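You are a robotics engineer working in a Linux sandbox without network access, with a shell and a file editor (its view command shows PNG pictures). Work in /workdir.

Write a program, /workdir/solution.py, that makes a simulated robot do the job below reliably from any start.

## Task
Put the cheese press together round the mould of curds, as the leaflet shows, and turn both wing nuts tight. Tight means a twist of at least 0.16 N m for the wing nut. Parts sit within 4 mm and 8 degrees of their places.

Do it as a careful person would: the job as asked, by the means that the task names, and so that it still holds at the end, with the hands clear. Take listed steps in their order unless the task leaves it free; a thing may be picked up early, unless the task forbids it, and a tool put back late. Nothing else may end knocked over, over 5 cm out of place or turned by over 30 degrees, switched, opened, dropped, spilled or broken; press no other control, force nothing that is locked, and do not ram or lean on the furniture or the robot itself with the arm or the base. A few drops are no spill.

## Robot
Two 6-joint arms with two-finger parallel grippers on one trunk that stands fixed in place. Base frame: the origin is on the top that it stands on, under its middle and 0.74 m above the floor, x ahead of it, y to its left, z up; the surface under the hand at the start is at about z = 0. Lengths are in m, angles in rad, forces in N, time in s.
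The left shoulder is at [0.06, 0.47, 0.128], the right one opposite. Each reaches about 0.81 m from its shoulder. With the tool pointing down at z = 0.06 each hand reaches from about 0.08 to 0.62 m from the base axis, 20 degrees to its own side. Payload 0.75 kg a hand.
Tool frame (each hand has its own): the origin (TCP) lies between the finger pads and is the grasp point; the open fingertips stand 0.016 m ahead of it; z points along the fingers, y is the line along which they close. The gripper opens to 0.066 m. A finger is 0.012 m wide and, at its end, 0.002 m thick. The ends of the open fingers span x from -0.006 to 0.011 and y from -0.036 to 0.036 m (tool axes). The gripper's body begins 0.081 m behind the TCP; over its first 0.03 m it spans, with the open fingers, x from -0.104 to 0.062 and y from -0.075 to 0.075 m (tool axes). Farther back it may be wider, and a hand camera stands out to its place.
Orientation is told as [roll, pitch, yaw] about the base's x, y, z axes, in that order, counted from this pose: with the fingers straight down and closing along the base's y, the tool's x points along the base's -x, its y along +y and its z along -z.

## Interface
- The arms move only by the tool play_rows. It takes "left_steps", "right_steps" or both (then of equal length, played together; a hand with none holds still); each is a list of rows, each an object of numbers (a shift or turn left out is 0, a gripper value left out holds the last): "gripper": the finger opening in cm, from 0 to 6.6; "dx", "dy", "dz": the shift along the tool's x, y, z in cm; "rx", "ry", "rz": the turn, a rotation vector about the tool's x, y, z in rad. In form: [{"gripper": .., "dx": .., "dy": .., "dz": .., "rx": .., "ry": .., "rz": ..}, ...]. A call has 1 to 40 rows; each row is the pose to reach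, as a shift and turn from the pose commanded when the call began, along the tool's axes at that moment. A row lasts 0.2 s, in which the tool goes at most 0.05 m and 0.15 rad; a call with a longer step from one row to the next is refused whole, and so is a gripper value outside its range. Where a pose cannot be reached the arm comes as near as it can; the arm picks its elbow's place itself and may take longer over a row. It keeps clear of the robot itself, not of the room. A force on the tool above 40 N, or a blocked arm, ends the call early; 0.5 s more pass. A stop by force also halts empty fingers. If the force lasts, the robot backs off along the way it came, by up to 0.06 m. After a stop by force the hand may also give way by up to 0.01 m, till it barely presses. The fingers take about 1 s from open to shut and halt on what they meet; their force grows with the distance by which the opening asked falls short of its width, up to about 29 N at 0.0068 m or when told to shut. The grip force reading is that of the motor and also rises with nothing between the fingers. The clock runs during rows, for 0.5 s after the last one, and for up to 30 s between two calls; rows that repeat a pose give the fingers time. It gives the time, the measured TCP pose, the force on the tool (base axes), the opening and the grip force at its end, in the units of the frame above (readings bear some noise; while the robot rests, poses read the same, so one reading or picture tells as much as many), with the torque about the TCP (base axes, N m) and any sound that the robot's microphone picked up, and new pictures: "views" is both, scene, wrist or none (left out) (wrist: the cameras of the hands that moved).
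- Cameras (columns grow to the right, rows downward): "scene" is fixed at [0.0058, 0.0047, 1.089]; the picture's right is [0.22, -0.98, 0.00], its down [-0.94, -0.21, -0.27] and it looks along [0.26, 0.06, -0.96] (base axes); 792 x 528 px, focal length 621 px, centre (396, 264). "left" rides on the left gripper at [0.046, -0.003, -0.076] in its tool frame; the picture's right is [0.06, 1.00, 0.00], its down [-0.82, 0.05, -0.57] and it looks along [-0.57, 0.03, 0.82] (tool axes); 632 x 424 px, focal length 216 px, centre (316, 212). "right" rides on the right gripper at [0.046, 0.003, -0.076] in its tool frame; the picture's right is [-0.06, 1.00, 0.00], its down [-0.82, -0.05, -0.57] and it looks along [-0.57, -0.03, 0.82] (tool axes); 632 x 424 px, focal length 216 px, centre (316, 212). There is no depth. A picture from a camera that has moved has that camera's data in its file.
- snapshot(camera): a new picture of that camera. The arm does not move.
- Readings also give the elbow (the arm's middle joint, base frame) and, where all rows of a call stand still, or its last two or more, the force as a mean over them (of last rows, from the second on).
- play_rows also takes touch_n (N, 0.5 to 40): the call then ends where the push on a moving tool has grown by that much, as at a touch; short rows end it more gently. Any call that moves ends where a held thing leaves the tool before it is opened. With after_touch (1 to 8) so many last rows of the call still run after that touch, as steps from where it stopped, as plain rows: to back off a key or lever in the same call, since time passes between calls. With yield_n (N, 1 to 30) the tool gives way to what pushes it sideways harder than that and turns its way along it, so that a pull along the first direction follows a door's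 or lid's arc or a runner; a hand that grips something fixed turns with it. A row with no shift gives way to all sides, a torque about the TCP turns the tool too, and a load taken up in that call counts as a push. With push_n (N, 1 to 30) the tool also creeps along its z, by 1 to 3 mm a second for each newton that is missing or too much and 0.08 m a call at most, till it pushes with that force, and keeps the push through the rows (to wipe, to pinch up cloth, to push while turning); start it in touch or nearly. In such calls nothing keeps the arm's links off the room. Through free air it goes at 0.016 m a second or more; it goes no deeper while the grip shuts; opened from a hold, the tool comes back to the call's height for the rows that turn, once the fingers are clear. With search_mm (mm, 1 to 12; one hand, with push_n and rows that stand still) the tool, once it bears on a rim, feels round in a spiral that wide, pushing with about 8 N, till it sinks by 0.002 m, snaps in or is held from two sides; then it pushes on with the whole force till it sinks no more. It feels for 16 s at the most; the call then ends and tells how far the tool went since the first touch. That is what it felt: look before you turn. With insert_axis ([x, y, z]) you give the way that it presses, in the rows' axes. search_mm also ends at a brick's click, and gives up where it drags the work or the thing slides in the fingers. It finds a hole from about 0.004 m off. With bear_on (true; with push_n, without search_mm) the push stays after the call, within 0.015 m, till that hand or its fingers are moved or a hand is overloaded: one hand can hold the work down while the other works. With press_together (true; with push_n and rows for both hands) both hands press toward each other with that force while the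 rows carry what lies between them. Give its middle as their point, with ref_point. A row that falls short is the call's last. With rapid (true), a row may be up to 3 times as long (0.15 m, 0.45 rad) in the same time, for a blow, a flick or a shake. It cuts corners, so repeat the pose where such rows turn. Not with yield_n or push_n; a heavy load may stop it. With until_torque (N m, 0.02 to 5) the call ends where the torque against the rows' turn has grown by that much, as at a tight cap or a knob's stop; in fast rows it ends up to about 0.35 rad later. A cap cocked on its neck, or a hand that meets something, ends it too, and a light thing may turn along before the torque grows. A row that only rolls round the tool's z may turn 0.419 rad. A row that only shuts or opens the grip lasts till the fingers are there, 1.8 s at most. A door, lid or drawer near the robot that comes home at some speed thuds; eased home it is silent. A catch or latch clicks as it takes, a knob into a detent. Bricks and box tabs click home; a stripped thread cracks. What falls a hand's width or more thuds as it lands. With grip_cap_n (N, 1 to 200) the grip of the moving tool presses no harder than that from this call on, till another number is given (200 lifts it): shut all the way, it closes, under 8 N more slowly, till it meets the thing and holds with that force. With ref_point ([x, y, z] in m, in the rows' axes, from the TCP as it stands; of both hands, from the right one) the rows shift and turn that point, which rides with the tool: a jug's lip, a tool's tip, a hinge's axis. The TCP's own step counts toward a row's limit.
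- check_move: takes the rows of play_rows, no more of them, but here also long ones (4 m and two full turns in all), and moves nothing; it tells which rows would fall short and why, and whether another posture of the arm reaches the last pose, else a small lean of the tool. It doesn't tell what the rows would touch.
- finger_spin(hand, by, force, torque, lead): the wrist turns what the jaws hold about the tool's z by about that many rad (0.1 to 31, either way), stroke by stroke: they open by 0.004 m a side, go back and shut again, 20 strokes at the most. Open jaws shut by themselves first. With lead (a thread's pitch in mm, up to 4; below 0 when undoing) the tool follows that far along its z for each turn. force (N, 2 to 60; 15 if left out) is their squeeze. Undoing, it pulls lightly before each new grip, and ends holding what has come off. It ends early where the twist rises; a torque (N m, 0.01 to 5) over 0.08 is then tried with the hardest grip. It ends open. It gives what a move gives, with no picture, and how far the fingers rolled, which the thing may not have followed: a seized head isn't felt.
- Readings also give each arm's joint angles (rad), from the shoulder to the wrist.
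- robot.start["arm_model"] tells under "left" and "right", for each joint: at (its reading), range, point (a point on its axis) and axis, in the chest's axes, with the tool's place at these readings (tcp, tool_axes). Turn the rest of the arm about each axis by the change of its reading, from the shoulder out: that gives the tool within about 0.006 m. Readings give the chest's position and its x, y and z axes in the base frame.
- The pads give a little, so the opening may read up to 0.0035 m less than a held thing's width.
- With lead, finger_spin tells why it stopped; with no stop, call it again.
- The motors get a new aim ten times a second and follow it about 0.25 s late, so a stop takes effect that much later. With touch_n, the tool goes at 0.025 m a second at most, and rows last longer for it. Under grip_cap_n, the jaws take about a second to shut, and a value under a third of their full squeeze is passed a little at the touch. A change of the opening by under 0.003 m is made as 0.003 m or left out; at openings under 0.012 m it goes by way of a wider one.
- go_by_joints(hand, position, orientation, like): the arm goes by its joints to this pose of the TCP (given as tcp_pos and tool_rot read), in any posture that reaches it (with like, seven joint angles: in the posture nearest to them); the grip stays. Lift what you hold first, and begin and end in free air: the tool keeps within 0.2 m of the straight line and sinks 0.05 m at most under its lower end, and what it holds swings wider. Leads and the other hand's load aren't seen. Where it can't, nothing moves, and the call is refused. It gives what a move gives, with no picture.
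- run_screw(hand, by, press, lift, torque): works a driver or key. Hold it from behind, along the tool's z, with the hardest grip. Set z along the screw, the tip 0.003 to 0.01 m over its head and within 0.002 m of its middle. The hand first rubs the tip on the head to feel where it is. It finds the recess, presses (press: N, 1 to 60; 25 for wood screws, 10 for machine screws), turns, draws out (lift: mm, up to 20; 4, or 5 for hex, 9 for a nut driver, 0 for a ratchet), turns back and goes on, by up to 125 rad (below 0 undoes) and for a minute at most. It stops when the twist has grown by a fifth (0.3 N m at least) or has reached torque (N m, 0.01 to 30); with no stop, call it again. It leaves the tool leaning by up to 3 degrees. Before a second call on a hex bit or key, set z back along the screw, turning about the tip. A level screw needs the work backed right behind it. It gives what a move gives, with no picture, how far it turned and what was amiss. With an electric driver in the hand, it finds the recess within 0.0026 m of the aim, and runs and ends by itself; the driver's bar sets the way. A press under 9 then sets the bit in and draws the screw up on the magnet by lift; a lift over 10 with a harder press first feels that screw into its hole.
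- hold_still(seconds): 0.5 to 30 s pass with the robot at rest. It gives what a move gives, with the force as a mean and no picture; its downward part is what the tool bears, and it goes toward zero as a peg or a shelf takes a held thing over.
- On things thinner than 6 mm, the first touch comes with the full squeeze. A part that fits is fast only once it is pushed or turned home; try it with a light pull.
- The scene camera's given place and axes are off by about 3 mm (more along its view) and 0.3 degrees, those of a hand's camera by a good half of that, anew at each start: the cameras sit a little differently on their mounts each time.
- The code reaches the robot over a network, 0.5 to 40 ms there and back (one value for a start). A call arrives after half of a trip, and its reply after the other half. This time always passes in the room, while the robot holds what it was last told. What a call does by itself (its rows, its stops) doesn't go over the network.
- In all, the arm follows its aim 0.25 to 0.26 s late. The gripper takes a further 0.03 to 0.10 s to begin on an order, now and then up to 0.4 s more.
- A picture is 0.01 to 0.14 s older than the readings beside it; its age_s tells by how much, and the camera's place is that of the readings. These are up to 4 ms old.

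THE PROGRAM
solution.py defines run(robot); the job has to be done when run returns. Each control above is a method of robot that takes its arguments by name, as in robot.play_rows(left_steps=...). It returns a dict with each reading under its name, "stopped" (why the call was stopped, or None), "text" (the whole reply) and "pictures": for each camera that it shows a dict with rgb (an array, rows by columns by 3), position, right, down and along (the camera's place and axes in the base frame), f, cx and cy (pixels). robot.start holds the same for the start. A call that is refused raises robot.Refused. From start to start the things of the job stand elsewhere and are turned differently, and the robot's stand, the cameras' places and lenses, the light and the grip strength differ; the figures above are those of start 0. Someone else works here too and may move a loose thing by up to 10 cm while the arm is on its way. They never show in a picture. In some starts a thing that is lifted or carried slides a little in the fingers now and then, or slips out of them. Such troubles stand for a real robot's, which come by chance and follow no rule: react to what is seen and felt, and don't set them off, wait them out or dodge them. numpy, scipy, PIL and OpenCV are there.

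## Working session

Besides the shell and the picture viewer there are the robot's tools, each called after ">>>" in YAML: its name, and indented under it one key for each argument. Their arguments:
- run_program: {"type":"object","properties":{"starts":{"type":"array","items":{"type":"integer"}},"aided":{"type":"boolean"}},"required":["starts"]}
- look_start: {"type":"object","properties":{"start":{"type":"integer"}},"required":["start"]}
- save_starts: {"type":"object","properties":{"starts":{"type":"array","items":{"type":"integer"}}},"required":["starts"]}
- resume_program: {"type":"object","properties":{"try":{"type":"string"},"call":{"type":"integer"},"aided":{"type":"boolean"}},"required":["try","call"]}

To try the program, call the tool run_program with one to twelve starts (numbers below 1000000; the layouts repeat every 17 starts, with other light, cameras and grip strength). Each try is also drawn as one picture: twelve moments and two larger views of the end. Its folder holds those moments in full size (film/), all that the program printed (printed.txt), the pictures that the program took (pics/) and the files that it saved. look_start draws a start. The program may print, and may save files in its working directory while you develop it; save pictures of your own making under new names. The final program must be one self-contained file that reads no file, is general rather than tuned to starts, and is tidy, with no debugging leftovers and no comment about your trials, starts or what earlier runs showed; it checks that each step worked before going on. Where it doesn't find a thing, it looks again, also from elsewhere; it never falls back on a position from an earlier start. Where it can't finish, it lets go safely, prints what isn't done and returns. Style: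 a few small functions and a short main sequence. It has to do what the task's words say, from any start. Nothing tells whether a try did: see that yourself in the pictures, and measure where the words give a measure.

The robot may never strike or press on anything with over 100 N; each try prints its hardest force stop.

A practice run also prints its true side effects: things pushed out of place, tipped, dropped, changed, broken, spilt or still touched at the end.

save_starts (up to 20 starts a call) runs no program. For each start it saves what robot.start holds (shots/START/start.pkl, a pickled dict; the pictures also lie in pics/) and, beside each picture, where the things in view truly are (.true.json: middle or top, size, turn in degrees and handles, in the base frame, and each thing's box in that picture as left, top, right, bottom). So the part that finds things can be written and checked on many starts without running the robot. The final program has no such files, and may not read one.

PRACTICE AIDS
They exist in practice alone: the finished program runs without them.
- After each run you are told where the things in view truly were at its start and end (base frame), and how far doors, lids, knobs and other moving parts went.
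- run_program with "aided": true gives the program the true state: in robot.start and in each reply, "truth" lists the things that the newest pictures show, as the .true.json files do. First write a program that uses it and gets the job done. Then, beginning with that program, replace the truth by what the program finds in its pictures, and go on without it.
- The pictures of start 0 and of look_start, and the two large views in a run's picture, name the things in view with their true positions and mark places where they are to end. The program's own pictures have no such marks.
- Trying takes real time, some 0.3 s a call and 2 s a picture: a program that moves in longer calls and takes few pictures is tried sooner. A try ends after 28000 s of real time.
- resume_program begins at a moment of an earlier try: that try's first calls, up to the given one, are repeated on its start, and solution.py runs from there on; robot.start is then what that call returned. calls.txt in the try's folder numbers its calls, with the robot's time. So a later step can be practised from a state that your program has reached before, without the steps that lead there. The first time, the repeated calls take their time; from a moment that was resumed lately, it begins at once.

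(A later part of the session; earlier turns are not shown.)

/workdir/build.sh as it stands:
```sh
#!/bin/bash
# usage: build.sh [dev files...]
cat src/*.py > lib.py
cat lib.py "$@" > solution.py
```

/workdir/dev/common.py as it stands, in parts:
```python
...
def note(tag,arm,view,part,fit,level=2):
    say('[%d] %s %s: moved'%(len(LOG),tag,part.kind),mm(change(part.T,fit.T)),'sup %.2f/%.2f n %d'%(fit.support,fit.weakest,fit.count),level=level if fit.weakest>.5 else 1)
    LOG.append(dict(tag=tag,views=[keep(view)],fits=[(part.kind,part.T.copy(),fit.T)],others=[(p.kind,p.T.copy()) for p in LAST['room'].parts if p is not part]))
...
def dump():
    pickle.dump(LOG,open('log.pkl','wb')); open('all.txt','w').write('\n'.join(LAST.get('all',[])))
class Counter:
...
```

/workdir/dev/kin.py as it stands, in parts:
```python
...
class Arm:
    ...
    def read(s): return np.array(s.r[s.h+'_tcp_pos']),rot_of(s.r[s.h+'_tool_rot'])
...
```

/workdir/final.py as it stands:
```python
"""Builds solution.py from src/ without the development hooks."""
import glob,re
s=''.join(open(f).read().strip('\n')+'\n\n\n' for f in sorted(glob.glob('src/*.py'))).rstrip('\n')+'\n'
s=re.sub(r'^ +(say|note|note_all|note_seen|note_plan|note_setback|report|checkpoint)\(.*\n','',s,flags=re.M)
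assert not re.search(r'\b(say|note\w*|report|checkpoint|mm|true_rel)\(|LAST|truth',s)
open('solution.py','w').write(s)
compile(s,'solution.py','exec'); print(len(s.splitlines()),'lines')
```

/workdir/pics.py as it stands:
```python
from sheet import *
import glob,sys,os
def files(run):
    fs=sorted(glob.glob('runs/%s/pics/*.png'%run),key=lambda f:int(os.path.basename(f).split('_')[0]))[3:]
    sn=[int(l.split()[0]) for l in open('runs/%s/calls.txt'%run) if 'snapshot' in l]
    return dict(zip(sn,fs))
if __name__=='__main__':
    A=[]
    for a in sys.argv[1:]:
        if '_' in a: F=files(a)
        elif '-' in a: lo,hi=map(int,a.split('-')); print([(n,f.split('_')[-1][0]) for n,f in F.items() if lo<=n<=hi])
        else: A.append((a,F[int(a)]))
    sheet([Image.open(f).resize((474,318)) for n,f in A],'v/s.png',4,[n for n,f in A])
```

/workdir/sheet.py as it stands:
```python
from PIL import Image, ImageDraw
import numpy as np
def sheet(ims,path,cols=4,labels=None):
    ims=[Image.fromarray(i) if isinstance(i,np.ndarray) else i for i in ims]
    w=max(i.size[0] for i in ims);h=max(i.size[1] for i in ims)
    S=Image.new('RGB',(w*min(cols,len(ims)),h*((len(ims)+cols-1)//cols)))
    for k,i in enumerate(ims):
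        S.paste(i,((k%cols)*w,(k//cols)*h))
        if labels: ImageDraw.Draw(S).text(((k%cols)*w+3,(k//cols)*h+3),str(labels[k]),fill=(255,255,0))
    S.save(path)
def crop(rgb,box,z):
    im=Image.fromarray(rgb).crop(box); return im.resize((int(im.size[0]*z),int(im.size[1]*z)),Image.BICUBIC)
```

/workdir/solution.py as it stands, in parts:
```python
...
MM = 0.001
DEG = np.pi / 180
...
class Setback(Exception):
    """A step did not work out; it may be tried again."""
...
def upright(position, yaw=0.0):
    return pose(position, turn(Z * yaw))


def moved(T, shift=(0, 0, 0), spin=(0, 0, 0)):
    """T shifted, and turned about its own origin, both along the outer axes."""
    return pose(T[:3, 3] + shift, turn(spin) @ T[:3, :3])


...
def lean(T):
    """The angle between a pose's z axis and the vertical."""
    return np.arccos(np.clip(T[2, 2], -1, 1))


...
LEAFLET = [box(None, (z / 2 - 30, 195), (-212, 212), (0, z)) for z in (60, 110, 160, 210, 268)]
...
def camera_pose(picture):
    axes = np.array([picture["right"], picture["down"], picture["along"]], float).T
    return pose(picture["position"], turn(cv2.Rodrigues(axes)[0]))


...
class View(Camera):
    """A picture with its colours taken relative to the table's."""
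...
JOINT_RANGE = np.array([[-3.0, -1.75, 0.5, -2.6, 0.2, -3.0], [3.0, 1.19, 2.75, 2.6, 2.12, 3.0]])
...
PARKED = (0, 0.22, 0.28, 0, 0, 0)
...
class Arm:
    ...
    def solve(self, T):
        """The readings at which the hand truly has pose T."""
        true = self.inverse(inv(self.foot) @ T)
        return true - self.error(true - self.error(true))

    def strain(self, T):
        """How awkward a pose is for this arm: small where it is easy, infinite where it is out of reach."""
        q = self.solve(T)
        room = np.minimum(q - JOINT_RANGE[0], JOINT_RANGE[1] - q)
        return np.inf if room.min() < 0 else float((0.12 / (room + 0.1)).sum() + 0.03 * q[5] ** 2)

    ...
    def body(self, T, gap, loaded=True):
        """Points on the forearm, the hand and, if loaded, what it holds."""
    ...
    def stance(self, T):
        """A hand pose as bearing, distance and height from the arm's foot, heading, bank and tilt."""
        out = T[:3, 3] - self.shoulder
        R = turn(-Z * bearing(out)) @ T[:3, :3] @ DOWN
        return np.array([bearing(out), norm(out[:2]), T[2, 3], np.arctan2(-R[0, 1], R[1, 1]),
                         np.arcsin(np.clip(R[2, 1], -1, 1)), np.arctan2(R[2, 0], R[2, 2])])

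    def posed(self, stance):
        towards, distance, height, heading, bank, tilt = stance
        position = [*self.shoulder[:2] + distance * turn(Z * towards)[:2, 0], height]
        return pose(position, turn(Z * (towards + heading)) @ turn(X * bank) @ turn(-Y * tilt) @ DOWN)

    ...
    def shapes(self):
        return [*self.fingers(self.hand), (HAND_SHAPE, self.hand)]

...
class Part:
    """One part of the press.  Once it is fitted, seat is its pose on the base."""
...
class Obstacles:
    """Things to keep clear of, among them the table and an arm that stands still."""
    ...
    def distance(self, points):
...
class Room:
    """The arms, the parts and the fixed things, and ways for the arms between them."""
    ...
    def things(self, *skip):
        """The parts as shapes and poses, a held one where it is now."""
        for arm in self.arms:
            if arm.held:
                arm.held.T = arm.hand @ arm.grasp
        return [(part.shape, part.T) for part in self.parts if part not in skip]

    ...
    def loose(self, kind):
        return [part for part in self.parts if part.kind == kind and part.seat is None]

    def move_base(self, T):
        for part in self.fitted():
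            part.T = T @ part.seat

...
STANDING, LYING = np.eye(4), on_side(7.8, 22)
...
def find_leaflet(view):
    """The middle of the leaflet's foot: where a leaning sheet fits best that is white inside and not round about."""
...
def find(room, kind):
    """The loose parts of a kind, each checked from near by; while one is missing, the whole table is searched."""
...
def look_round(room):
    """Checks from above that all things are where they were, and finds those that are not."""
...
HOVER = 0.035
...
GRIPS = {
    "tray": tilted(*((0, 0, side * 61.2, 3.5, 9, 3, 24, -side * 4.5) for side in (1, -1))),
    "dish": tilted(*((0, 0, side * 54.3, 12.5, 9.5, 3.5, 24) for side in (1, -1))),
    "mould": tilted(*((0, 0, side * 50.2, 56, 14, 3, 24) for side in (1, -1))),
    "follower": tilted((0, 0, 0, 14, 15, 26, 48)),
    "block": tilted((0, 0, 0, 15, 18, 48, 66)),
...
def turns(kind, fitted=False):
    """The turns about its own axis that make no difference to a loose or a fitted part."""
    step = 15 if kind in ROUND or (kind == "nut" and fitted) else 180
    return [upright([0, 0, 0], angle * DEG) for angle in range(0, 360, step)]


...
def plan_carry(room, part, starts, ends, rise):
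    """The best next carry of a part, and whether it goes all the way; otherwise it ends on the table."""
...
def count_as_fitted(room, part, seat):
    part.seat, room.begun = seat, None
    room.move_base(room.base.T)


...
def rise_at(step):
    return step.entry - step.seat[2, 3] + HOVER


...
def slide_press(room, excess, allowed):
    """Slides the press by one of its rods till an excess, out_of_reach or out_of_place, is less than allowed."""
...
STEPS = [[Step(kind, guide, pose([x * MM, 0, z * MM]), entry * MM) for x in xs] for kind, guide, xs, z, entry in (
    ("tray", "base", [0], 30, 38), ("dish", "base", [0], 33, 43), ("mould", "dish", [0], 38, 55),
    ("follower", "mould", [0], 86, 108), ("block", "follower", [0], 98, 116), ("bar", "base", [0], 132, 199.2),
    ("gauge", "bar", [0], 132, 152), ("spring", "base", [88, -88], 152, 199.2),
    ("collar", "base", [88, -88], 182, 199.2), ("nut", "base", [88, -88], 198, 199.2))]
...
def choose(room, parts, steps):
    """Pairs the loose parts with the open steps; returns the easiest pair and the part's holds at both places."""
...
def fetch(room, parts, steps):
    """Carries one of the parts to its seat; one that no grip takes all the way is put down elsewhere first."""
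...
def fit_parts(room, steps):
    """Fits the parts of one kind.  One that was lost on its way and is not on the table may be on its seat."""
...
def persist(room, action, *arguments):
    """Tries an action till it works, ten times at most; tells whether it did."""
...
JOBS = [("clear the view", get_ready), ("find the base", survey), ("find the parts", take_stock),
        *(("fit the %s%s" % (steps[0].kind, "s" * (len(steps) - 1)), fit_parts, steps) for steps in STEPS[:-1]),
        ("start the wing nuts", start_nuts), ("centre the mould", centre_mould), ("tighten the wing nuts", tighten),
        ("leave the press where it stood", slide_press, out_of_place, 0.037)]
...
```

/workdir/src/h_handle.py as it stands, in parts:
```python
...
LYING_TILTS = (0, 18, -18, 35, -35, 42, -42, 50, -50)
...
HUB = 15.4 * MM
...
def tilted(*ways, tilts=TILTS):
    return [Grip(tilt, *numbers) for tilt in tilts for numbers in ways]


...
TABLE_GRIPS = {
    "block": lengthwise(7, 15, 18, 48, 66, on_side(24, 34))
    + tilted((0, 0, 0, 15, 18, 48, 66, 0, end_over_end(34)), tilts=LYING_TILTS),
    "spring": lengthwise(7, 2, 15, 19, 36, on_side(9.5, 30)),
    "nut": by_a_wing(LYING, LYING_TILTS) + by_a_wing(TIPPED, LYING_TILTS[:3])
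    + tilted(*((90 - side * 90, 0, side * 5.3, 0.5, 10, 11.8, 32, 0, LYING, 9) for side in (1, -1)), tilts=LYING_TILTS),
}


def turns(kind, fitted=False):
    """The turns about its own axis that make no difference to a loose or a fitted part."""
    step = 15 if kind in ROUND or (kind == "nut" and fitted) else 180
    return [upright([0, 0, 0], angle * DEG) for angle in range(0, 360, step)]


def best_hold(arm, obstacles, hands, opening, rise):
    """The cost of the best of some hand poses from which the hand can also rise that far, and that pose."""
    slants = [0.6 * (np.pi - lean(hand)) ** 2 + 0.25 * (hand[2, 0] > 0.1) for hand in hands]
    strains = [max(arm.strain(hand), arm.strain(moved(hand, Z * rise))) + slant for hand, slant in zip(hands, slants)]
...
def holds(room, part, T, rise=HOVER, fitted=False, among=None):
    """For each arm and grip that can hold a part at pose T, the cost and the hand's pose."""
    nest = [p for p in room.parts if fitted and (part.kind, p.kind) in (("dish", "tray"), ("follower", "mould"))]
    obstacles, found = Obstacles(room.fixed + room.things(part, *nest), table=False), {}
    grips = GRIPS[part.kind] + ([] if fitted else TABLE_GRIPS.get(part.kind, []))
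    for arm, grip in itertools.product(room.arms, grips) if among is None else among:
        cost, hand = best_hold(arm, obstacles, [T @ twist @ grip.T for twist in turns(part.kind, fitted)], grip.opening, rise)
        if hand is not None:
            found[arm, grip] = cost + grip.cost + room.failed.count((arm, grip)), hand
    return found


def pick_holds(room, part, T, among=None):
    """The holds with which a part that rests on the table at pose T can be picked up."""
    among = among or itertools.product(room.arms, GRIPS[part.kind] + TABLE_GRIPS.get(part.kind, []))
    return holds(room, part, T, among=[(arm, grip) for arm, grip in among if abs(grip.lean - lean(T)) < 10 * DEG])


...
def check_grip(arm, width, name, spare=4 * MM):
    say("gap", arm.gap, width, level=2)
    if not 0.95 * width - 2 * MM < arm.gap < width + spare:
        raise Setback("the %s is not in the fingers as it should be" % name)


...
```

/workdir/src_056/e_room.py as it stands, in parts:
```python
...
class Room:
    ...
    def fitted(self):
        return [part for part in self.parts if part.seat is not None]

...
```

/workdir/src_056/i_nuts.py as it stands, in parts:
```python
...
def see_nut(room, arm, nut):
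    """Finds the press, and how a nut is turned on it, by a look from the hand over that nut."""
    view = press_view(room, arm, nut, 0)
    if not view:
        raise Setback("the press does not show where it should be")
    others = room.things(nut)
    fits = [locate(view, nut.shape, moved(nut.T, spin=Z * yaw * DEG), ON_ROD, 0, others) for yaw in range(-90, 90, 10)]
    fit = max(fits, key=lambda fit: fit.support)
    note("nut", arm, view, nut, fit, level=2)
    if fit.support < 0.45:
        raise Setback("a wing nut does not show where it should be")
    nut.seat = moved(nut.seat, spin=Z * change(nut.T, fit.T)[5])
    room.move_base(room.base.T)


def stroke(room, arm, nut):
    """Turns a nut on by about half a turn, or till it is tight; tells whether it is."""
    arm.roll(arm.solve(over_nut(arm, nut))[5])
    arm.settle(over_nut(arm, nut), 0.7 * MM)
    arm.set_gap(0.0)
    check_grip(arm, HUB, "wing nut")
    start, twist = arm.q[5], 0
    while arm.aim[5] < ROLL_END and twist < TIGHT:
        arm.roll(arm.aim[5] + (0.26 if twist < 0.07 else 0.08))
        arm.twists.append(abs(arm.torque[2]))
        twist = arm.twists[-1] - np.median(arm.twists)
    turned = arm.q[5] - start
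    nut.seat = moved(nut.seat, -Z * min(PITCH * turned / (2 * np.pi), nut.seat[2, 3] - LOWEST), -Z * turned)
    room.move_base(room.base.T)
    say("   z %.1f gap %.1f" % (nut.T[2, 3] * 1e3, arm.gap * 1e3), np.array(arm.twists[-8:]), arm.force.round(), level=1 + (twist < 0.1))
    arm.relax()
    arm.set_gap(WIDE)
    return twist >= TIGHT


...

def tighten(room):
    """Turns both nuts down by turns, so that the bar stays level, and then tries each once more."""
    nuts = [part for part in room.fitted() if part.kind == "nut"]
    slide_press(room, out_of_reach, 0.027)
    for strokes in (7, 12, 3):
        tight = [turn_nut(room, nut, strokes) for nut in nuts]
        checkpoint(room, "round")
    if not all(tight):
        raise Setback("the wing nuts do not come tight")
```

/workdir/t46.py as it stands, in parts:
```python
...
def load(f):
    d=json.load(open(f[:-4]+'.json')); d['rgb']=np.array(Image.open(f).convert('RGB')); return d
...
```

View /workdir/v/s.png

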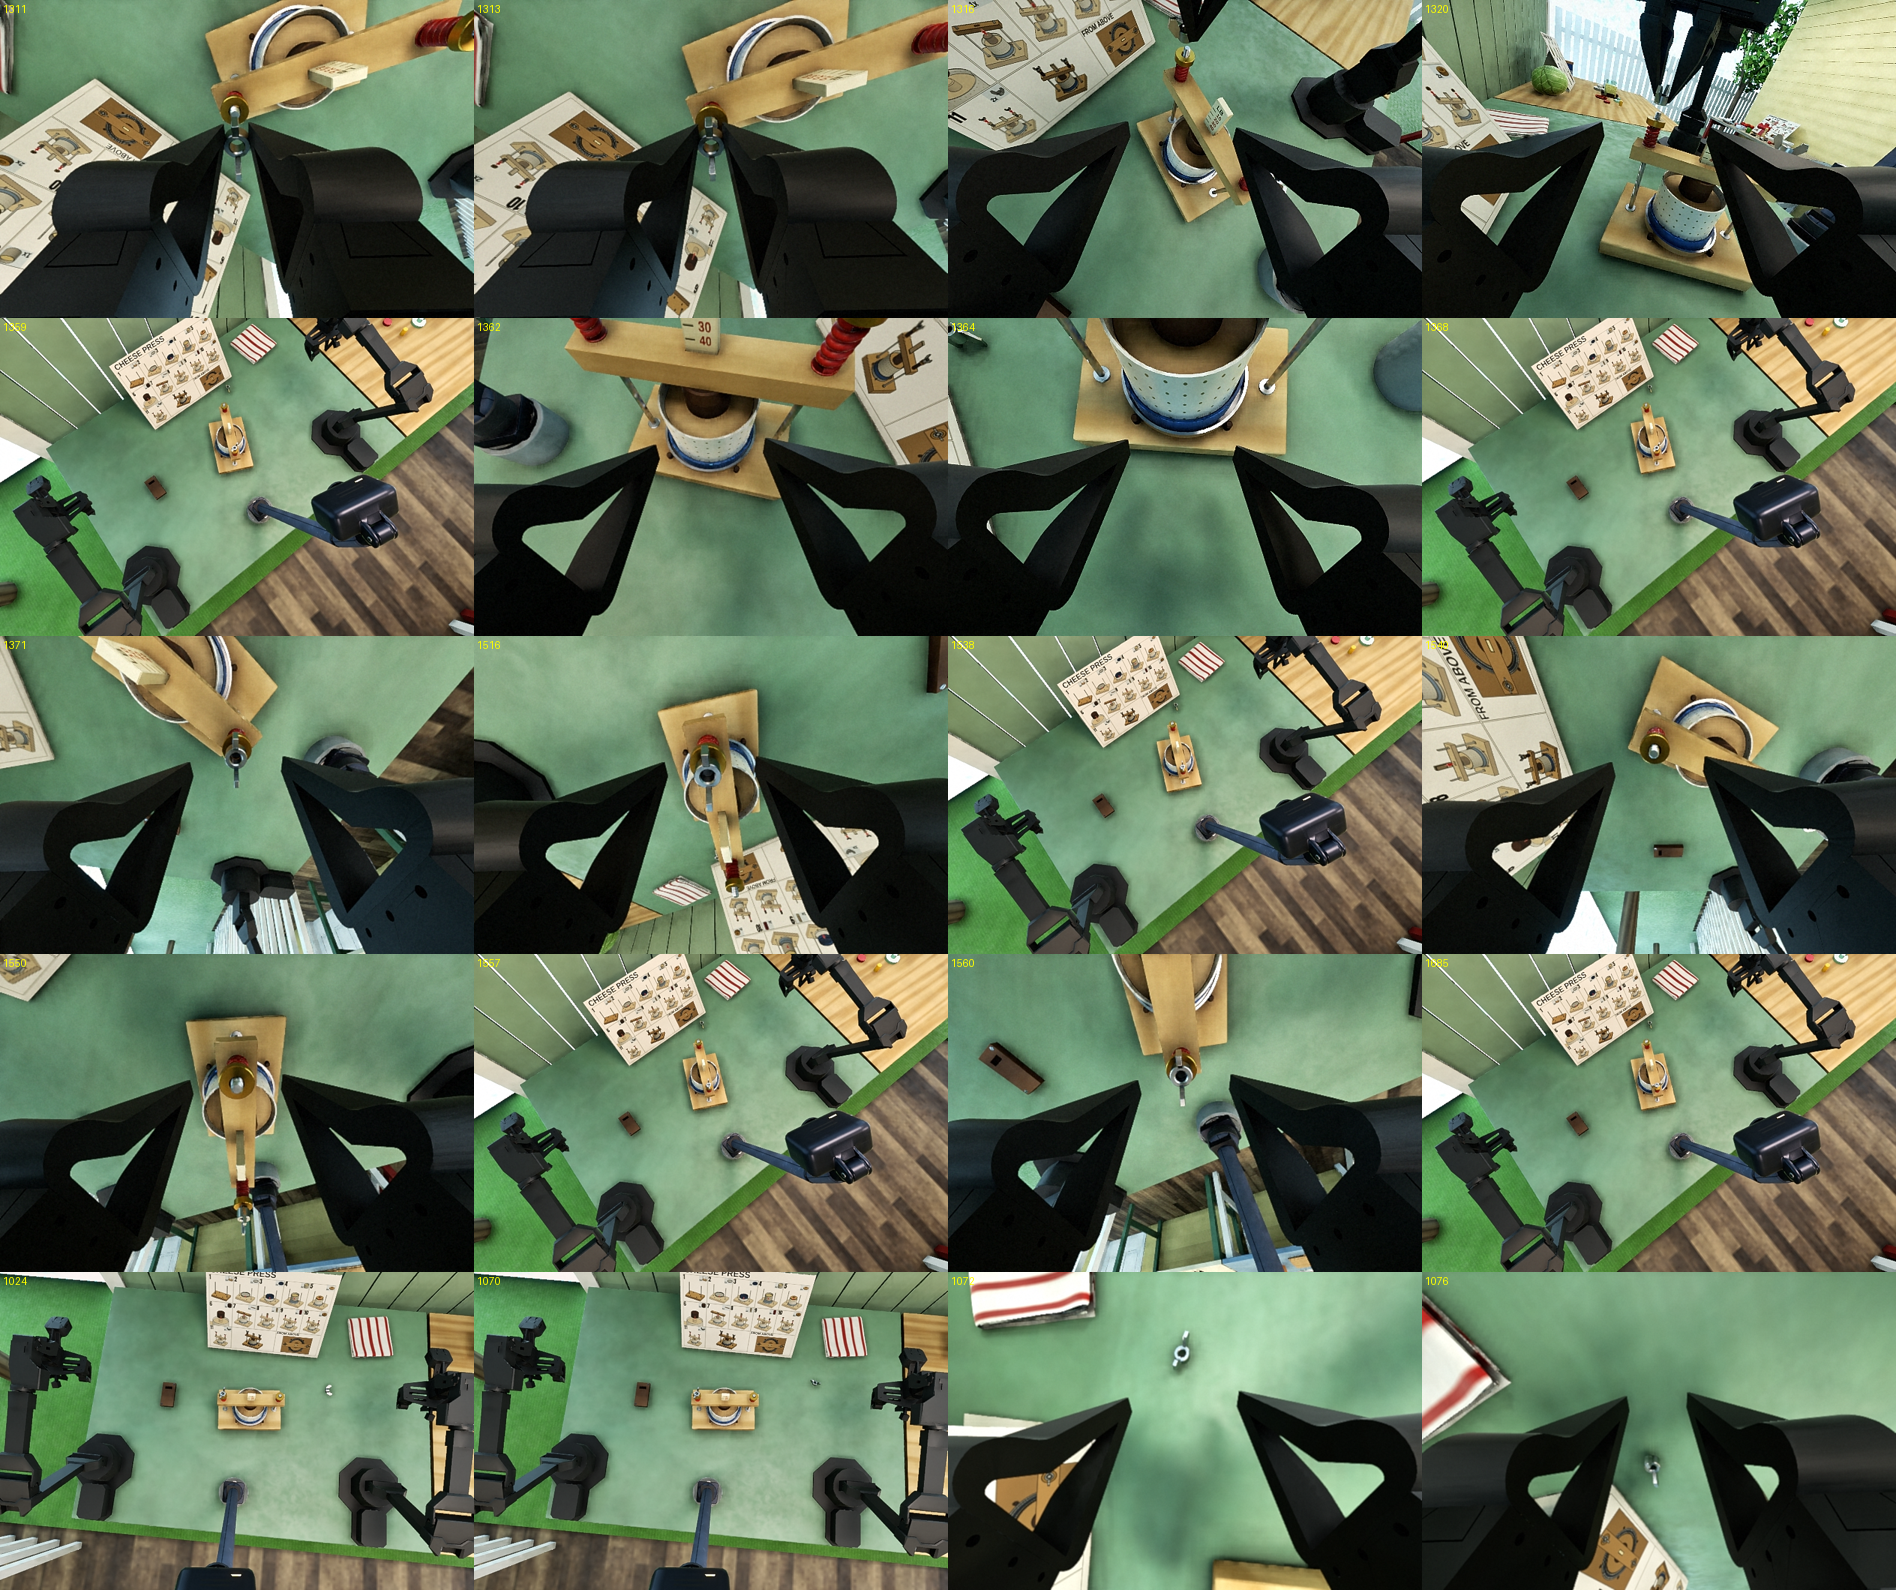

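```bash
cd /workdir && cat t49.py; ls shots | tr '\n' ' '; sed -n '/^class Room/,/def route/p' src/e_room.py | head -90; cat src/j_drag.py | sed -n '/^def out_of_reach/,/^def [a-z_]*(.*):$/p;/^def slide_press/,/^$/p'
```

```text
from t31 import *
solution.set_down=lambda room,arm,T: print('   down',T[:3,3],lean(T))
for call in (397,409):
    room=state('045_start42',call); arm=[a for a in room.arms if a.held][0]; part=arm.held; room.things(); part.origin=upright([.3,-.3,0])
    print(mm(change(GRIPS['nut'][0].T,inv(arm.grasp))),arm.body(inv(arm.grasp),.03,False)[:-15,2].min())
    try: put_aside(room,arm)
    except Setback as e: print(e)
0 1 10 11 12 13 14 15 16 17 18 19 2 20 21 22 23 24 25 26 27 28 29 3 30 31 32 33 4 5 56 6 7 8 9 class Room:
    """The arms, the parts and the fixed things, and ways for the arms between them."""

    def __init__(self, robot):
        self.robot, self.arms = robot, [Arm(robot, side) for side in ("left", "right")]
        self.arms[1].other, self.arms[0].other = self.arms
        self.parts, self.base, self.home = [], None, None
        self.scene, self.scene_error = None, np.eye(4)
        self.handled, self.begun, self.failed = None, None, []
        self.fixed = [(CAMERA_POST, np.eye(4))] + [(ARM_FOOT, pose([*arm.shoulder[:2], 0])) for arm in self.arms]
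        self.random = np.random.default_rng(0)

    def things(self, *skip):
        """The parts as shapes and poses, a held one where it is now."""
        for arm in self.arms:
            if arm.held:
                arm.held.T = arm.hand @ arm.grasp
        return [(part.shape, part.T) for part in self.parts if part not in skip]

    def obstacles(self, arm):
        return Obstacles(self.fixed + self.things(arm.held), arm=arm.other)

    def fitted(self):
        return [part for part in self.parts if part.seat is not None]

    def loose(self, kind):
        return [part for part in self.parts if part.kind == kind and part.seat is None]

    def move_base(self, T):
        for part in self.fitted():
            part.T = T @ part.seat

    def route(self, arm, A, B, gap, tries=150):
def out_of_reach(room, T):
    """By how much, with the base at pose T, a rod is too far away for a hand to stand upright over it."""
    return max(min(norm((rod - arm.shoulder)[:2]) for arm in room.arms) for rod in apply(T, RODS)) - EASY_REACH


def out_of_place(room, T):
def slide_press(room, excess, allowed):
    """Slides the press by one of its rods till an excess, out_of_reach or out_of_place, is less than allowed."""
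    for _ in range(5):
        look_round(room)
        if excess(room, room.base.T) < allowed:
            return
        arm, hand, last, poses = plan_drag(room, excess)
        say("## drag", arm.side, "%.3f > %.3f" % (excess(room, poses[0]), excess(room, poses[-1])), len(poses), np.degrees(arm.stance(hand)[3:]))
        room.travel(arm, hand @ BACK, 0.03)
        arm.go(hand, 0.01)
        arm.settle(hand, 1.5 * MM)
        arm.set_gap(0.0)
        check_grip(arm, 7.5 * MM, "rod")
        haul(arm, last)
        room.move_base(poses[min(round(norm((arm.hand - hand)[:2, 3]) / 0.01), len(poses) - 1)])
        arm.set_gap(0.03)
        arm.go(arm.hand @ BACK, 0.01)
    raise Setback("the press does not slide as it should")
```

>>> save_starts:
  starts: [104,110]

```text
shots/104: start.pkl, pics/000_scene.true.json, pics/000_right.true.json, pics/000_left.true.json
shots/110: start.pkl, pics/000_scene.true.json, pics/000_right.true.json, pics/000_left.true.json
```

```bash
cd /workdir && cat > t60.py <<'E'
import pickle,json,time,sys
from solution import *
import solution
from pics import files
from PIL import Image
np.set_printoptions(precision=3,suppress=True,linewidth=200)
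class Rb:
    Refused=RuntimeError
    def check_move(s,**k): return dict(text='')
def pic(f):
    d=json.load(open(f[:-3]+'json')); return d,np.array(Image.open(f).convert('RGB'))
def make(n,call,base,yaw):
    rb=Rb(); rb.start=pickle.load(open('shots/%d/start.pkl'%n,'rb')); room=Room(rb)
    for a in room.arms: a.q=a.aim=a.solve(a.posed(PARKED))
    p=dict(rb.start['pictures']['scene'],rgb=np.array(Image.open(files('064_start%d'%n)[call]).convert('RGB')))
    room.scene=View(p,camera_pose(p),[t for a in room.arms for t in a.shapes()])
    room.fixed.append((LEAFLET,find_leaflet(room.scene)))
    room.base=Part('base',upright([*base,0],yaw*DEG)); room.base.seat=np.eye(4); room.parts=[room.base]
    for steps in STEPS[:-1]:
        for s in steps:
            q=Part(s.kind,np.eye(4)); q.seat=s.seat; room.parts.append(q)
    room.move_base(room.base.T); return room
def trial(room,xy,yaw,verbose=True):
    nut=Part('nut',upright([*xy,0],yaw*DEG)); room.parts.append(nut); t=time.time()
    step=min(STEPS[-1],key=lambda s:(room.base.T@s.seat)[1,3])
    part,step,starts,ends=choose(room,[nut],[step])
    print(xy,yaw,'starts',len(starts),'ends',len(ends),end=' ')
    try:
        c,all_=plan_carry(room,part,starts,ends,rise_at(step)); rest=c.end@inv(c.start)@nut.T
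        print(c.arm.side,'%.1f'%c.cost,all_,np.degrees(c.arm.stance(c.start)[3:]).round(),np.degrees(c.arm.stance(c.end)[3:]).round(),rest[:3,3],round(lean(rest)/DEG),'%.0fs'%(time.time()-t))
    except Setback as e: print(e)
    room.parts.remove(nut)
if __name__=='__main__':
    for n,call,b,y,xy,yaw in ((104,1083,(.297,-.03),-86,(.468,-.285),-93),(110,1557,(.282,-.085),148,(.511,-.23),162)):
        room=make(n,call,b,y); arm=room.arms[1]
        print(n,arm.shoulder,room.fixed[-1][1][:3,3],norm(arm.shoulder[:2]-xy))
        for tw in turns('nut'):
            H=upright([*xy,0],yaw*DEG)@tw@GRIPS['nut'][0].T
            print(arm.strain(H),arm.strain(moved(H,Z*HOVER)),arm.solve(H),Obstacles(room.fixed+room.things(),table=False).distance(arm.body(H,.036)))
        trial(room,xy,yaw)
    print(JOINT_RANGE)
E
python t60.py; grep -n "^LEAFLET" -A3 solution.py
```

```text
104 [ 0.06  -0.47   0.128] [ 0.522 -0.06   0.   ] 0.4479832586157657
0.7000383885986341 0.682644649202881 [0.426 0.467 1.628 0.    1.047 2.049] 0.0002214089
0.5555465123634271 0.538152772967674 [ 0.426  0.467  1.628  0.     1.047 -1.093] 0.00011674315
(0.468, -0.285) -93 starts 0 ends 1 no way is found to bring the nut to its place
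110 [ 0.06  -0.47   0.128] [ 0.54  -0.066  0.   ] 0.5108825696772205
0.8568036450979393 0.8638425217549774 [ 0.489  0.662  1.281  0.     1.199 -2.338] 0.0
0.6067983480036612 0.6138372246606993 [0.489 0.662 1.281 0.    1.199 0.803] 0.0
(0.511, -0.23) 162 starts 0 ends 1 no way is found to bring the nut to its place
[[-3.   -1.75  0.5  -2.6   0.2  -3.  ]
 [ 3.    1.19  2.75  2.6   2.12  3.  ]]
196:LEAFLET = [box(None, (z / 2 - 30, 195), (-212, 212), (0, z)) for z in (60, 110, 160, 210, 268)]
197-
198-
199-# ---------------------------------------------------------------- pictures
```

```bash
cd /workdir && cp -r src src_063 && python - <<'E'
def sub(f,a,b):
    s=open(f).read(); assert s.count(a)==1,(f,a,s.count(a)); open(f,'w').write(s.replace(a,b))
f='src/h_handle.py'
sub(f,'''0, LYING, 9) for side in (1, -1)), tilts=LYING_TILTS),
}

''','''0, LYING, 9) for side in (1, -1)), tilts=LYING_TILTS),
}
# For shifting a nut that stands where no upright hand gets at it: by its hub, or across both of its wings.
SLANTED_GRIPS = tilted(*((direction, 0, 0, 2, 8, HUB / MM, 40) for direction in (0, -25, 25)), (90, 0, 0, 6, 14, 40.2, 58),
                       tilts=(22, -22, 42, -42))


def loose_grips(part):
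    """All grips with which a part may be carried from one place on the table to another."""
    stands = part.kind == "nut" and lean(part.T) < 45 * DEG
    return GRIPS[part.kind] + TABLE_GRIPS.get(part.kind, []) + (SLANTED_GRIPS if stands else [])

''')
sub(f,'''    grips = GRIPS[part.kind] + ([] if fitted else TABLE_GRIPS.get(part.kind, []))
''','''    grips = GRIPS[part.kind] if fitted else loose_grips(part)
''')
sub(f,'''itertools.product(room.arms, GRIPS[part.kind] + TABLE_GRIPS.get(part.kind, []))''','''itertools.product(room.arms, loose_grips(part))''')
sub('src/e_room.py','''        self.handled, self.begun, self.failed = None, None, []
''','''        self.handled, self.begun, self.doubted, self.failed = None, None, None, []
''')
f='src/i_nuts.py'
sub(f,'''    if fit.support < 0.45:
        raise Setback("a wing nut does not show where it should be")
''','''    room.doubted = nut
    if fit.support < 0.45:
        raise Setback("a wing nut does not show where it should be")
''')
sub(f,'''    """Finds the press, and how a nut is turned on it, by a look from the hand over that nut."""''',
'''    """Finds the press, and how a nut is turned on it, by a look from the hand; the nut is in doubt till it is felt."""''')
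sub(f,'''    check_grip(arm, HUB, "wing nut")
    start, twist = arm.q[5], 0
''','''    check_grip(arm, HUB, "wing nut")
    room.doubted = None
    start, twist = arm.q[5], 0
''')
sub(f,'''def tighten(room):
    """Turns both nuts down by turns, so that the bar stays level, and then tries each once more."""
    nuts = [part for part in room.fitted() if part.kind == "nut"]
    slide_press(room, out_of_reach, 0.027)
''','''def seek_fallen(room, nut):
    """Searches the table for a nut that was missed on its rod; it counts as fitted only if it is not there."""
    room.parts = [part for part in room.parts if part is not nut]
    look_round(room)
    if not find(room, "nut"):
        room.parts.append(nut)
        room.move_base(room.base.T)
    room.doubted = None


def tighten(room):
    """Turns both nuts down by turns, so that the bar stays level, and then tries each once more."""
    if room.doubted:
        seek_fallen(room, room.doubted)
    slide_press(room, out_of_reach, 0.027)
    fit_parts(room, STEPS[-1])
    nuts = sorted((part for part in room.fitted() if part.kind == "nut"), key=lambda nut: -nut.seat[2, 3])
''')
E
python final.py && awk 'length>130' solution.py | wc -l && cat > t61.py <<'E'
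from t60 import *
room=make(104,1083,(.297,-.03),-86); trial(room,(.468,-.285),-93)
room=make(110,1557,(.282,-.085),148)
for yaw in (162,0,45,90,135): trial(room,(.511,-.23),yaw)
for x,y in ((.47,-.2),(.49,-.2),(.51,-.15),(.52,-.3),(.56,-.35),(.48,0),(.2,-.42),(.15,-.35),(.05,-.1),(.33,-.21),(.45,.1)):
    out=[]
    for yaw in range(0,180,20):
        nut=Part('nut',upright([x,y,0],yaw*DEG)); h=pick_holds(room,nut,nut.T)
        out.append('U' if any(g is GRIPS['nut'][0] for a,g in h) else str(sum(g.width<.02 for a,g in h))+'/'+str(len(h)))
    print(x,y,*out)
E
timeout 250 python t61.py
```

```text
2174 lines
0
(0.468, -0.285) -93 starts 16 ends 1 right 6.1 False [-27.   0.  22.] [-66.   0.  22.] [ 0.435 -0.251 -0.   ] 0 8s
(0.511, -0.23) 162 starts 5 ends 1 right 6.6 False [-21.   0.  22.] [49.  0. 22.] [ 0.435 -0.251  0.   ] 0 8s
(0.511, -0.23) 0 starts 5 ends 1 right 6.5 False [-28.   0.  22.] [-57.   0.  22.] [ 0.424 -0.316  0.   ] 0 8s
(0.511, -0.23) 45 starts 4 ends 1 right 6.7 False [-8.  0. 22.] [-55.   0.  22.] [ 0.464 -0.345 -0.   ] 0 8s
(0.511, -0.23) 90 starts 4 ends 1 right 6.5 False [-28.   0.  22.] [60.  0. 22.] [ 0.401 -0.285 -0.   ] 0 8s
(0.511, -0.23) 135 starts 3 ends 1 right 6.7 False [-48.   0.  22.] [80.  0. 22.] [ 0.46  -0.364  0.   ] 0 8s
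0.47 -0.2 U U 9/10 U U U U 3/7 4/8
0.49 -0.2 U U 9/11 5/6 4/5 3/6 3/4 3/7 U
0.51 -0.15 5/5 3/3 2/2 1/3 1/2 0/1 2/4 2/2 2/2
0.52 -0.3 7/11 8/10 9/9 12/12 10/14 8/10 8/10 8/12 8/12
0.56 -0.35 5/9 8/12 U U U U 10/14 8/12 5/9
0.48 0 11/11 7/11 5/7 3/7 5/11 8/11 10/11 12/12 12/14
0.2 -0.42 9/9 8/8 9/9 8/10 6/10 2/4 4/6 6/10 8/10
0.15 -0.35 8/12 8/10 8/8 9/9 10/12 9/13 6/9 4/6 5/8
0.05 -0.1 10/10 8/11 7/10 7/11 U 9/9 7/9 U 6/10
0.33 -0.21 0/3 0/3 3/3 6/6 9/9 6/6 3/3 0/0 0/3
0.45 0.1 U U U U U U U U U
```

```bash
cd /workdir && cp solution.py clean_065.py && cat > dev/e63.py <<'E'
def run(robot):
    global pick_holds, turn_nut
    robot=Counter(robot); LAST['limit']=6
    room=LAST['room']=Room(robot)
    try:
        for job in JOBS[:2]: persist(room,*job[1:])
        x=room.base.T[0,3]
        if abs(x-.232)<.012:
            look_round(room)
            nut=min(find(room,'nut'),key=lambda p:p.T[1,3]); step=min(STEPS[-1],key=lambda s:(room.base.T@s.seat)[1,3])
            other=[p for p in room.loose('nut') if p is not nut][0]
            count_as_fitted(room,nut,step.seat); count_as_fitted(room,other,moved([s for s in STEPS[-1] if s is not step][0].seat,-Z*MM))
            real=turn_nut
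            def turn_nut(room,nut,strokes):
                real(room,nut,1); print('turned',nut.T[:3,3]); raise SystemError('test over')
            persist(room,tighten)
        else:
            real=pick_holds; todo=[0,3,9,4] if x<.22 else [2,11,7,8]
            def pick_holds(room,part,T,among=None):
                h=real(room,part,T,among)
                if among is None and lean(T)<.5:
                    while todo:
                        n=todo.pop(0); k={key:v for key,v in h.items() if key[1] is SLANTED_GRIPS[n]}
                        if k: print('slanted',n); return k
                    raise SystemError('test over')
                return h
            def go(room):
                for _ in range(8):
                    look_round(room)
                    nut=min(find(room,'nut'),key=lambda p:p.T[1,3]); step=min(STEPS[-1],key=lambda s:(room.base.T@s.seat)[1,3])
                    print('nut',nut.T[:3,3],round(lean(nut.T)/DEG))
                    fetch(room,[nut],[step])
                    if robot.n>520: raise SystemError('enough')
            persist(room,go)
    except SystemError as e: print('END',e)
    finally: dump()
E
./build.sh dev/common.py dev/e63.py && python -c "import solution"
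```

```text
(no output)
```

>>> run_program:
  starts: [13,14,5]
  aided: true

```text
start 13: the program ran to its end; ended at 506 s after 256 calls; force stops 0; side effects: none; picture: runs/066_start13/film.png
truly, at the start (base frame, m): cheese press base middle [0.232, 0.035, 0.1], turned -92.0 degrees; drip tray middle [0.34, 0.264, 0.007], turned -81.0 degrees; draining dish middle [0.325, 0.507, 0.011], turned -119.0 degrees; curd mould middle [0.219, -0.18, 0.035], turned -62.0 degrees; wooden follower middle [0.405, -0.248, 0.015], turned -94.0 degrees; pusher block middle [-0.025, -0.196, 0.017], turned -179.0 degrees; pressure bar middle [0.116, 0.055, 0.01], turned -91.0 degrees; pressure gauge middle [0.305, 0.375, 0.036], turned -90.0 degrees; press spring middle [0.35, 0.065, 0.015], turned 24.0 degrees; brass collar middle [0.073, 0.232, 0.004], turned 52.0 degrees; press spring middle [0.176, -0.297, 0.015], turned 87.0 degrees; brass collar middle [0.373, -0.383, 0.004], turned 128.0 degrees; wing nut middle [0.117, 0.324, 0.008], turned -165.0 degrees; wing nut middle [0.253, -0.334, 0.008], turned 48.0 degrees; dairy towel middle [0.58, -0.37, 0.008], turned -82.0 degrees; garden cabbage middle [0.57, -0.83, 0.068], turned -90.0 degrees
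truly, at the end (base frame, m): cheese press base middle [0.234, 0.029, 0.1], turned -92.0 degrees; drip tray middle [0.34, 0.264, 0.007], turned -81.0 degrees; draining dish middle [0.325, 0.507, 0.011], turned -119.0 degrees; curd mould middle [0.219, -0.18, 0.035], turned -62.0 degrees; wooden follower middle [0.405, -0.248, 0.015], turned -94.0 degrees; pusher block middle [-0.025, -0.196, 0.017], turned -179.0 degrees; pressure bar middle [0.116, 0.055, 0.01], turned -91.0 degrees; pressure gauge middle [0.305, 0.375, 0.036], turned -90.0 degrees; press spring middle [0.35, 0.065, 0.015], turned 24.0 degrees; brass collar middle [0.073, 0.232, 0.004], turned 52.0 degrees; press spring middle [0.176, -0.297, 0.015], turned 87.0 degrees; brass collar middle [0.373, -0.383, 0.004], turned 128.0 degrees; wing nut middle [0.23, -0.059, 0.209], turned -29.0 degrees; wing nut middle [0.253, -0.334, 0.008], turned 48.0 degrees; leaflet middle [0.566, 0.048, 0.133], turned -84.0 degrees
Setback: a wing nut does not show where it should be
turned [ 0.23 -0.06  0.2 ]
END test over

start 14: the program ran to its end; ended at 720 s after 336 calls; force stops 0; side effects: none; picture: runs/066_start14/film.png
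truly, at the start (base frame, m): cheese press base middle [0.205, 0.041, 0.1], turned -97.0 degrees; drip tray middle [0.373, 0.204, 0.007], turned -91.0 degrees; draining dish middle [0.202, 0.266, 0.011], turned -88.0 degrees; curd mould middle [0.146, -0.204, 0.035], turned -7.0 degrees; wooden follower middle [0.308, -0.406, 0.015], turned -114.0 degrees; pusher block middle [0.315, -0.169, 0.017], turned -9.0 degrees; pressure bar middle [0.339, -0.002, 0.01], turned -83.0 degrees; pressure gauge middle [0.305, 0.375, 0.036], turned -90.0 degrees; press spring middle [0.061, 0.053, 0.015], turned 67.0 degrees; brass collar middle [-0.001, 0.223, 0.004], turned 152.0 degrees; press spring middle [0.058, -0.172, 0.015], turned -69.0 degrees; brass collar middle [0.006, -0.127, 0.004], turned -168.0 degrees; wing nut middle [0.096, 0.22, 0.008], turned 95.0 degrees; wing nut middle [0.196, -0.367, 0.008], turned -16.0 degrees; leaflet middle [0.593, -0.007, 0.133], turned -90.0 degrees; dairy towel middle [0.58, -0.37, 0.008], turned -82.0 degrees
truly, at the end (base frame, m): cheese press base middle [0.205, 0.041, 0.1], turned -97.0 degrees; drip tray middle [0.373, 0.204, 0.007], turned -91.0 degrees; draining dish middle [0.202, 0.266, 0.011], turned -88.0 degrees; curd mould middle [0.146, -0.204, 0.035], turned -7.0 degrees; wooden follower middle [0.308, -0.406, 0.015], turned -114.0 degrees; pusher block middle [0.315, -0.169, 0.017], turned -9.0 degrees; pressure bar middle [0.339, -0.002, 0.01], turned -83.0 degrees; pressure gauge middle [0.305, 0.375, 0.036], turned -90.0 degrees; press spring middle [0.061, 0.053, 0.015], turned 67.0 degrees; brass collar middle [-0.001, 0.223, 0.004], turned 152.0 degrees; press spring middle [0.058, -0.172, 0.015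], turned -69.0 degrees; brass collar middle [0.006, -0.127, 0.004], turned -168.0 degrees; wing nut middle [0.096, 0.22, 0.008], turned 95.0 degrees; wing nut middle [0.426, -0.369, 0.011], turned -179.0 degrees; dairy towel middle [0.58, -0.37, 0.008], turned -82.0 degrees
nut [ 0.2  -0.35  0.01] 90
nut [ 0.27 -0.24  0.01] 90
nut [ 0.46 -0.33  0.  ] 0
slanted 0
nut [ 0.42 -0.27  0.  ] 0
slanted 3
nut [ 0.47 -0.34  0.  ] 0
slanted 9
nut [ 0.46 -0.36  0.  ] 0
slanted 4
nut [ 0.43 -0.37  0.  ] 0
END test over

start 5: the program ran to its end; ended at 613 s after 291 calls; force stops 0; side effects: none; picture: runs/066_start5/film.png
truly, at the start (base frame, m): cheese press base middle [0.268, 0.017, 0.1], turned -90.0 degrees; drip tray middle [0.551, 0.378, 0.007], turned 179.0 degrees; draining dish middle [0.169, 0.316, 0.011], turned 104.0 degrees; curd mould middle [0.282, -0.239, 0.035], turned 174.0 degrees; wooden follower middle [0.451, 0.049, 0.015], turned 95.0 degrees; pusher block middle [0.409, -0.203, 0.017], turned -161.0 degrees; pressure bar middle [0.114, 0.094, 0.01], turned 108.0 degrees; pressure gauge middle [0.355, 0.375, 0.036], turned -90.0 degrees; press spring middle [0.321, 0.202, 0.015], turned -83.0 degrees; brass collar middle [0.467, 0.137, 0.004], turned 171.0 degrees; press spring middle [0.025, -0.14, 0.015], turned -132.0 degrees; brass collar middle [0.123, -0.157, 0.004], turned -57.0 degrees; wing nut middle [0.378, 0.18, 0.008], turned -155.0 degrees; wing nut middle [0.212, -0.33, 0.008], turned 28.0 degrees; leaflet middle [0.636, -0.008, 0.133], turned -93.0 degrees
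truly, at the end (base frame, m): cheese press base middle [0.268, 0.017, 0.1], turned -90.0 degrees; drip tray middle [0.551, 0.378, 0.007], turned 179.0 degrees; draining dish middle [0.169, 0.316, 0.011], turned 104.0 degrees; curd mould middle [0.282, -0.239, 0.035], turned 174.0 degrees; wooden follower middle [0.451, 0.049, 0.015], turned 95.0 degrees; pusher block middle [0.409, -0.203, 0.017], turned -161.0 degrees; pressure bar middle [0.114, 0.094, 0.01], turned 108.0 degrees; pressure gauge middle [0.355, 0.375, 0.036], turned -90.0 degrees; press spring middle [0.321, 0.202, 0.015], turned -83.0 degrees; brass collar middle [0.467, 0.137, 0.004], turned 171.0 degrees; press spring middle [0.025, -0.14, 0.015], turned -132.0 degrees; brass collar middle [0.123, -0.157, 0.004], turned -57.0 degrees; wing nut middle [0.378, 0.18, 0.008], turned -155.0 degrees; wing nut middle [0.441, -0.287, 0.011], turned -34.0 degrees
nut [ 0.21 -0.32  0.01] 90
nut [ 0.43 -0.33  0.  ] 0
slanted 2
nut [ 0.46 -0.32  0.  ] 0
slanted 11
nut [ 0.48 -0.37  0.  ] 0
slanted 7
nut [ 0.43 -0.34  0.  ] 0
slanted 8
nut [ 0.46 -0.33  0.  ] 0
END test over
```

```bash
cd /workdir && cp clean_065.py solution.py
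```

```text
(no output)
```

```bash
cd /workdir && python final.py && cmp solution.py clean_065.py && diff clean_063.py solution.py; grep -c "say(\|note(\|checkpoint\|truth" solution.py
```

```text
2174 lines
822c822
<         self.handled, self.begun, self.failed = None, None, []
---
>         self.handled, self.begun, self.doubted, self.failed = None, None, None, []
1370a1371,1379
> # For shifting a nut that stands where no upright hand gets at it: by its hub, or across both of its wings.
> SLANTED_GRIPS = tilted(*((direction, 0, 0, 2, 8, HUB / MM, 40) for direction in (0, -25, 25)), (90, 0, 0, 6, 14, 40.2, 58),
>                        tilts=(22, -22, 42, -42))
> 
> 
> def loose_grips(part):
>     """All grips with which a part may be carried from one place on the table to another."""
>     stands = part.kind == "nut" and lean(part.T) < 45 * DEG
>     return GRIPS[part.kind] + TABLE_GRIPS.get(part.kind, []) + (SLANTED_GRIPS if stands else [])
1401c1410
<     grips = GRIPS[part.kind] + ([] if fitted else TABLE_GRIPS.get(part.kind, []))
---
>     grips = GRIPS[part.kind] if fitted else loose_grips(part)
1411c1420
<     among = among or itertools.product(room.arms, GRIPS[part.kind] + TABLE_GRIPS.get(part.kind, []))
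---
>     among = among or itertools.product(room.arms, loose_grips(part))
1810c1819
<     """Finds the press, and how a nut is turned on it, by a look from the hand over that nut."""
---
>     """Finds the press, and how a nut is turned on it, by a look from the hand; the nut is in doubt till it is felt."""
1816a1826
>     room.doubted = nut
1828a1839
>     room.doubted = None
1857a1869,1878
> def seek_fallen(room, nut):
>     """Searches the table for a nut that was missed on its rod; it counts as fitted only if it is not there."""
>     room.parts = [part for part in room.parts if part is not nut]
>     look_round(room)
>     if not find(room, "nut"):
>         room.parts.append(nut)
>         room.move_base(room.base.T)
>     room.doubted = None
> 
> 
1860c1881,1882
<     nuts = [part for part in room.fitted() if part.kind == "nut"]
---
>     if room.doubted:
>         seek_fallen(room, room.doubted)
1861a1884,1885
>     fit_parts(room, STEPS[-1])
>     nuts = sorted((part for part in room.fitted() if part.kind == "nut"), key=lambda nut: -nut.seat[2, 3])
0
```

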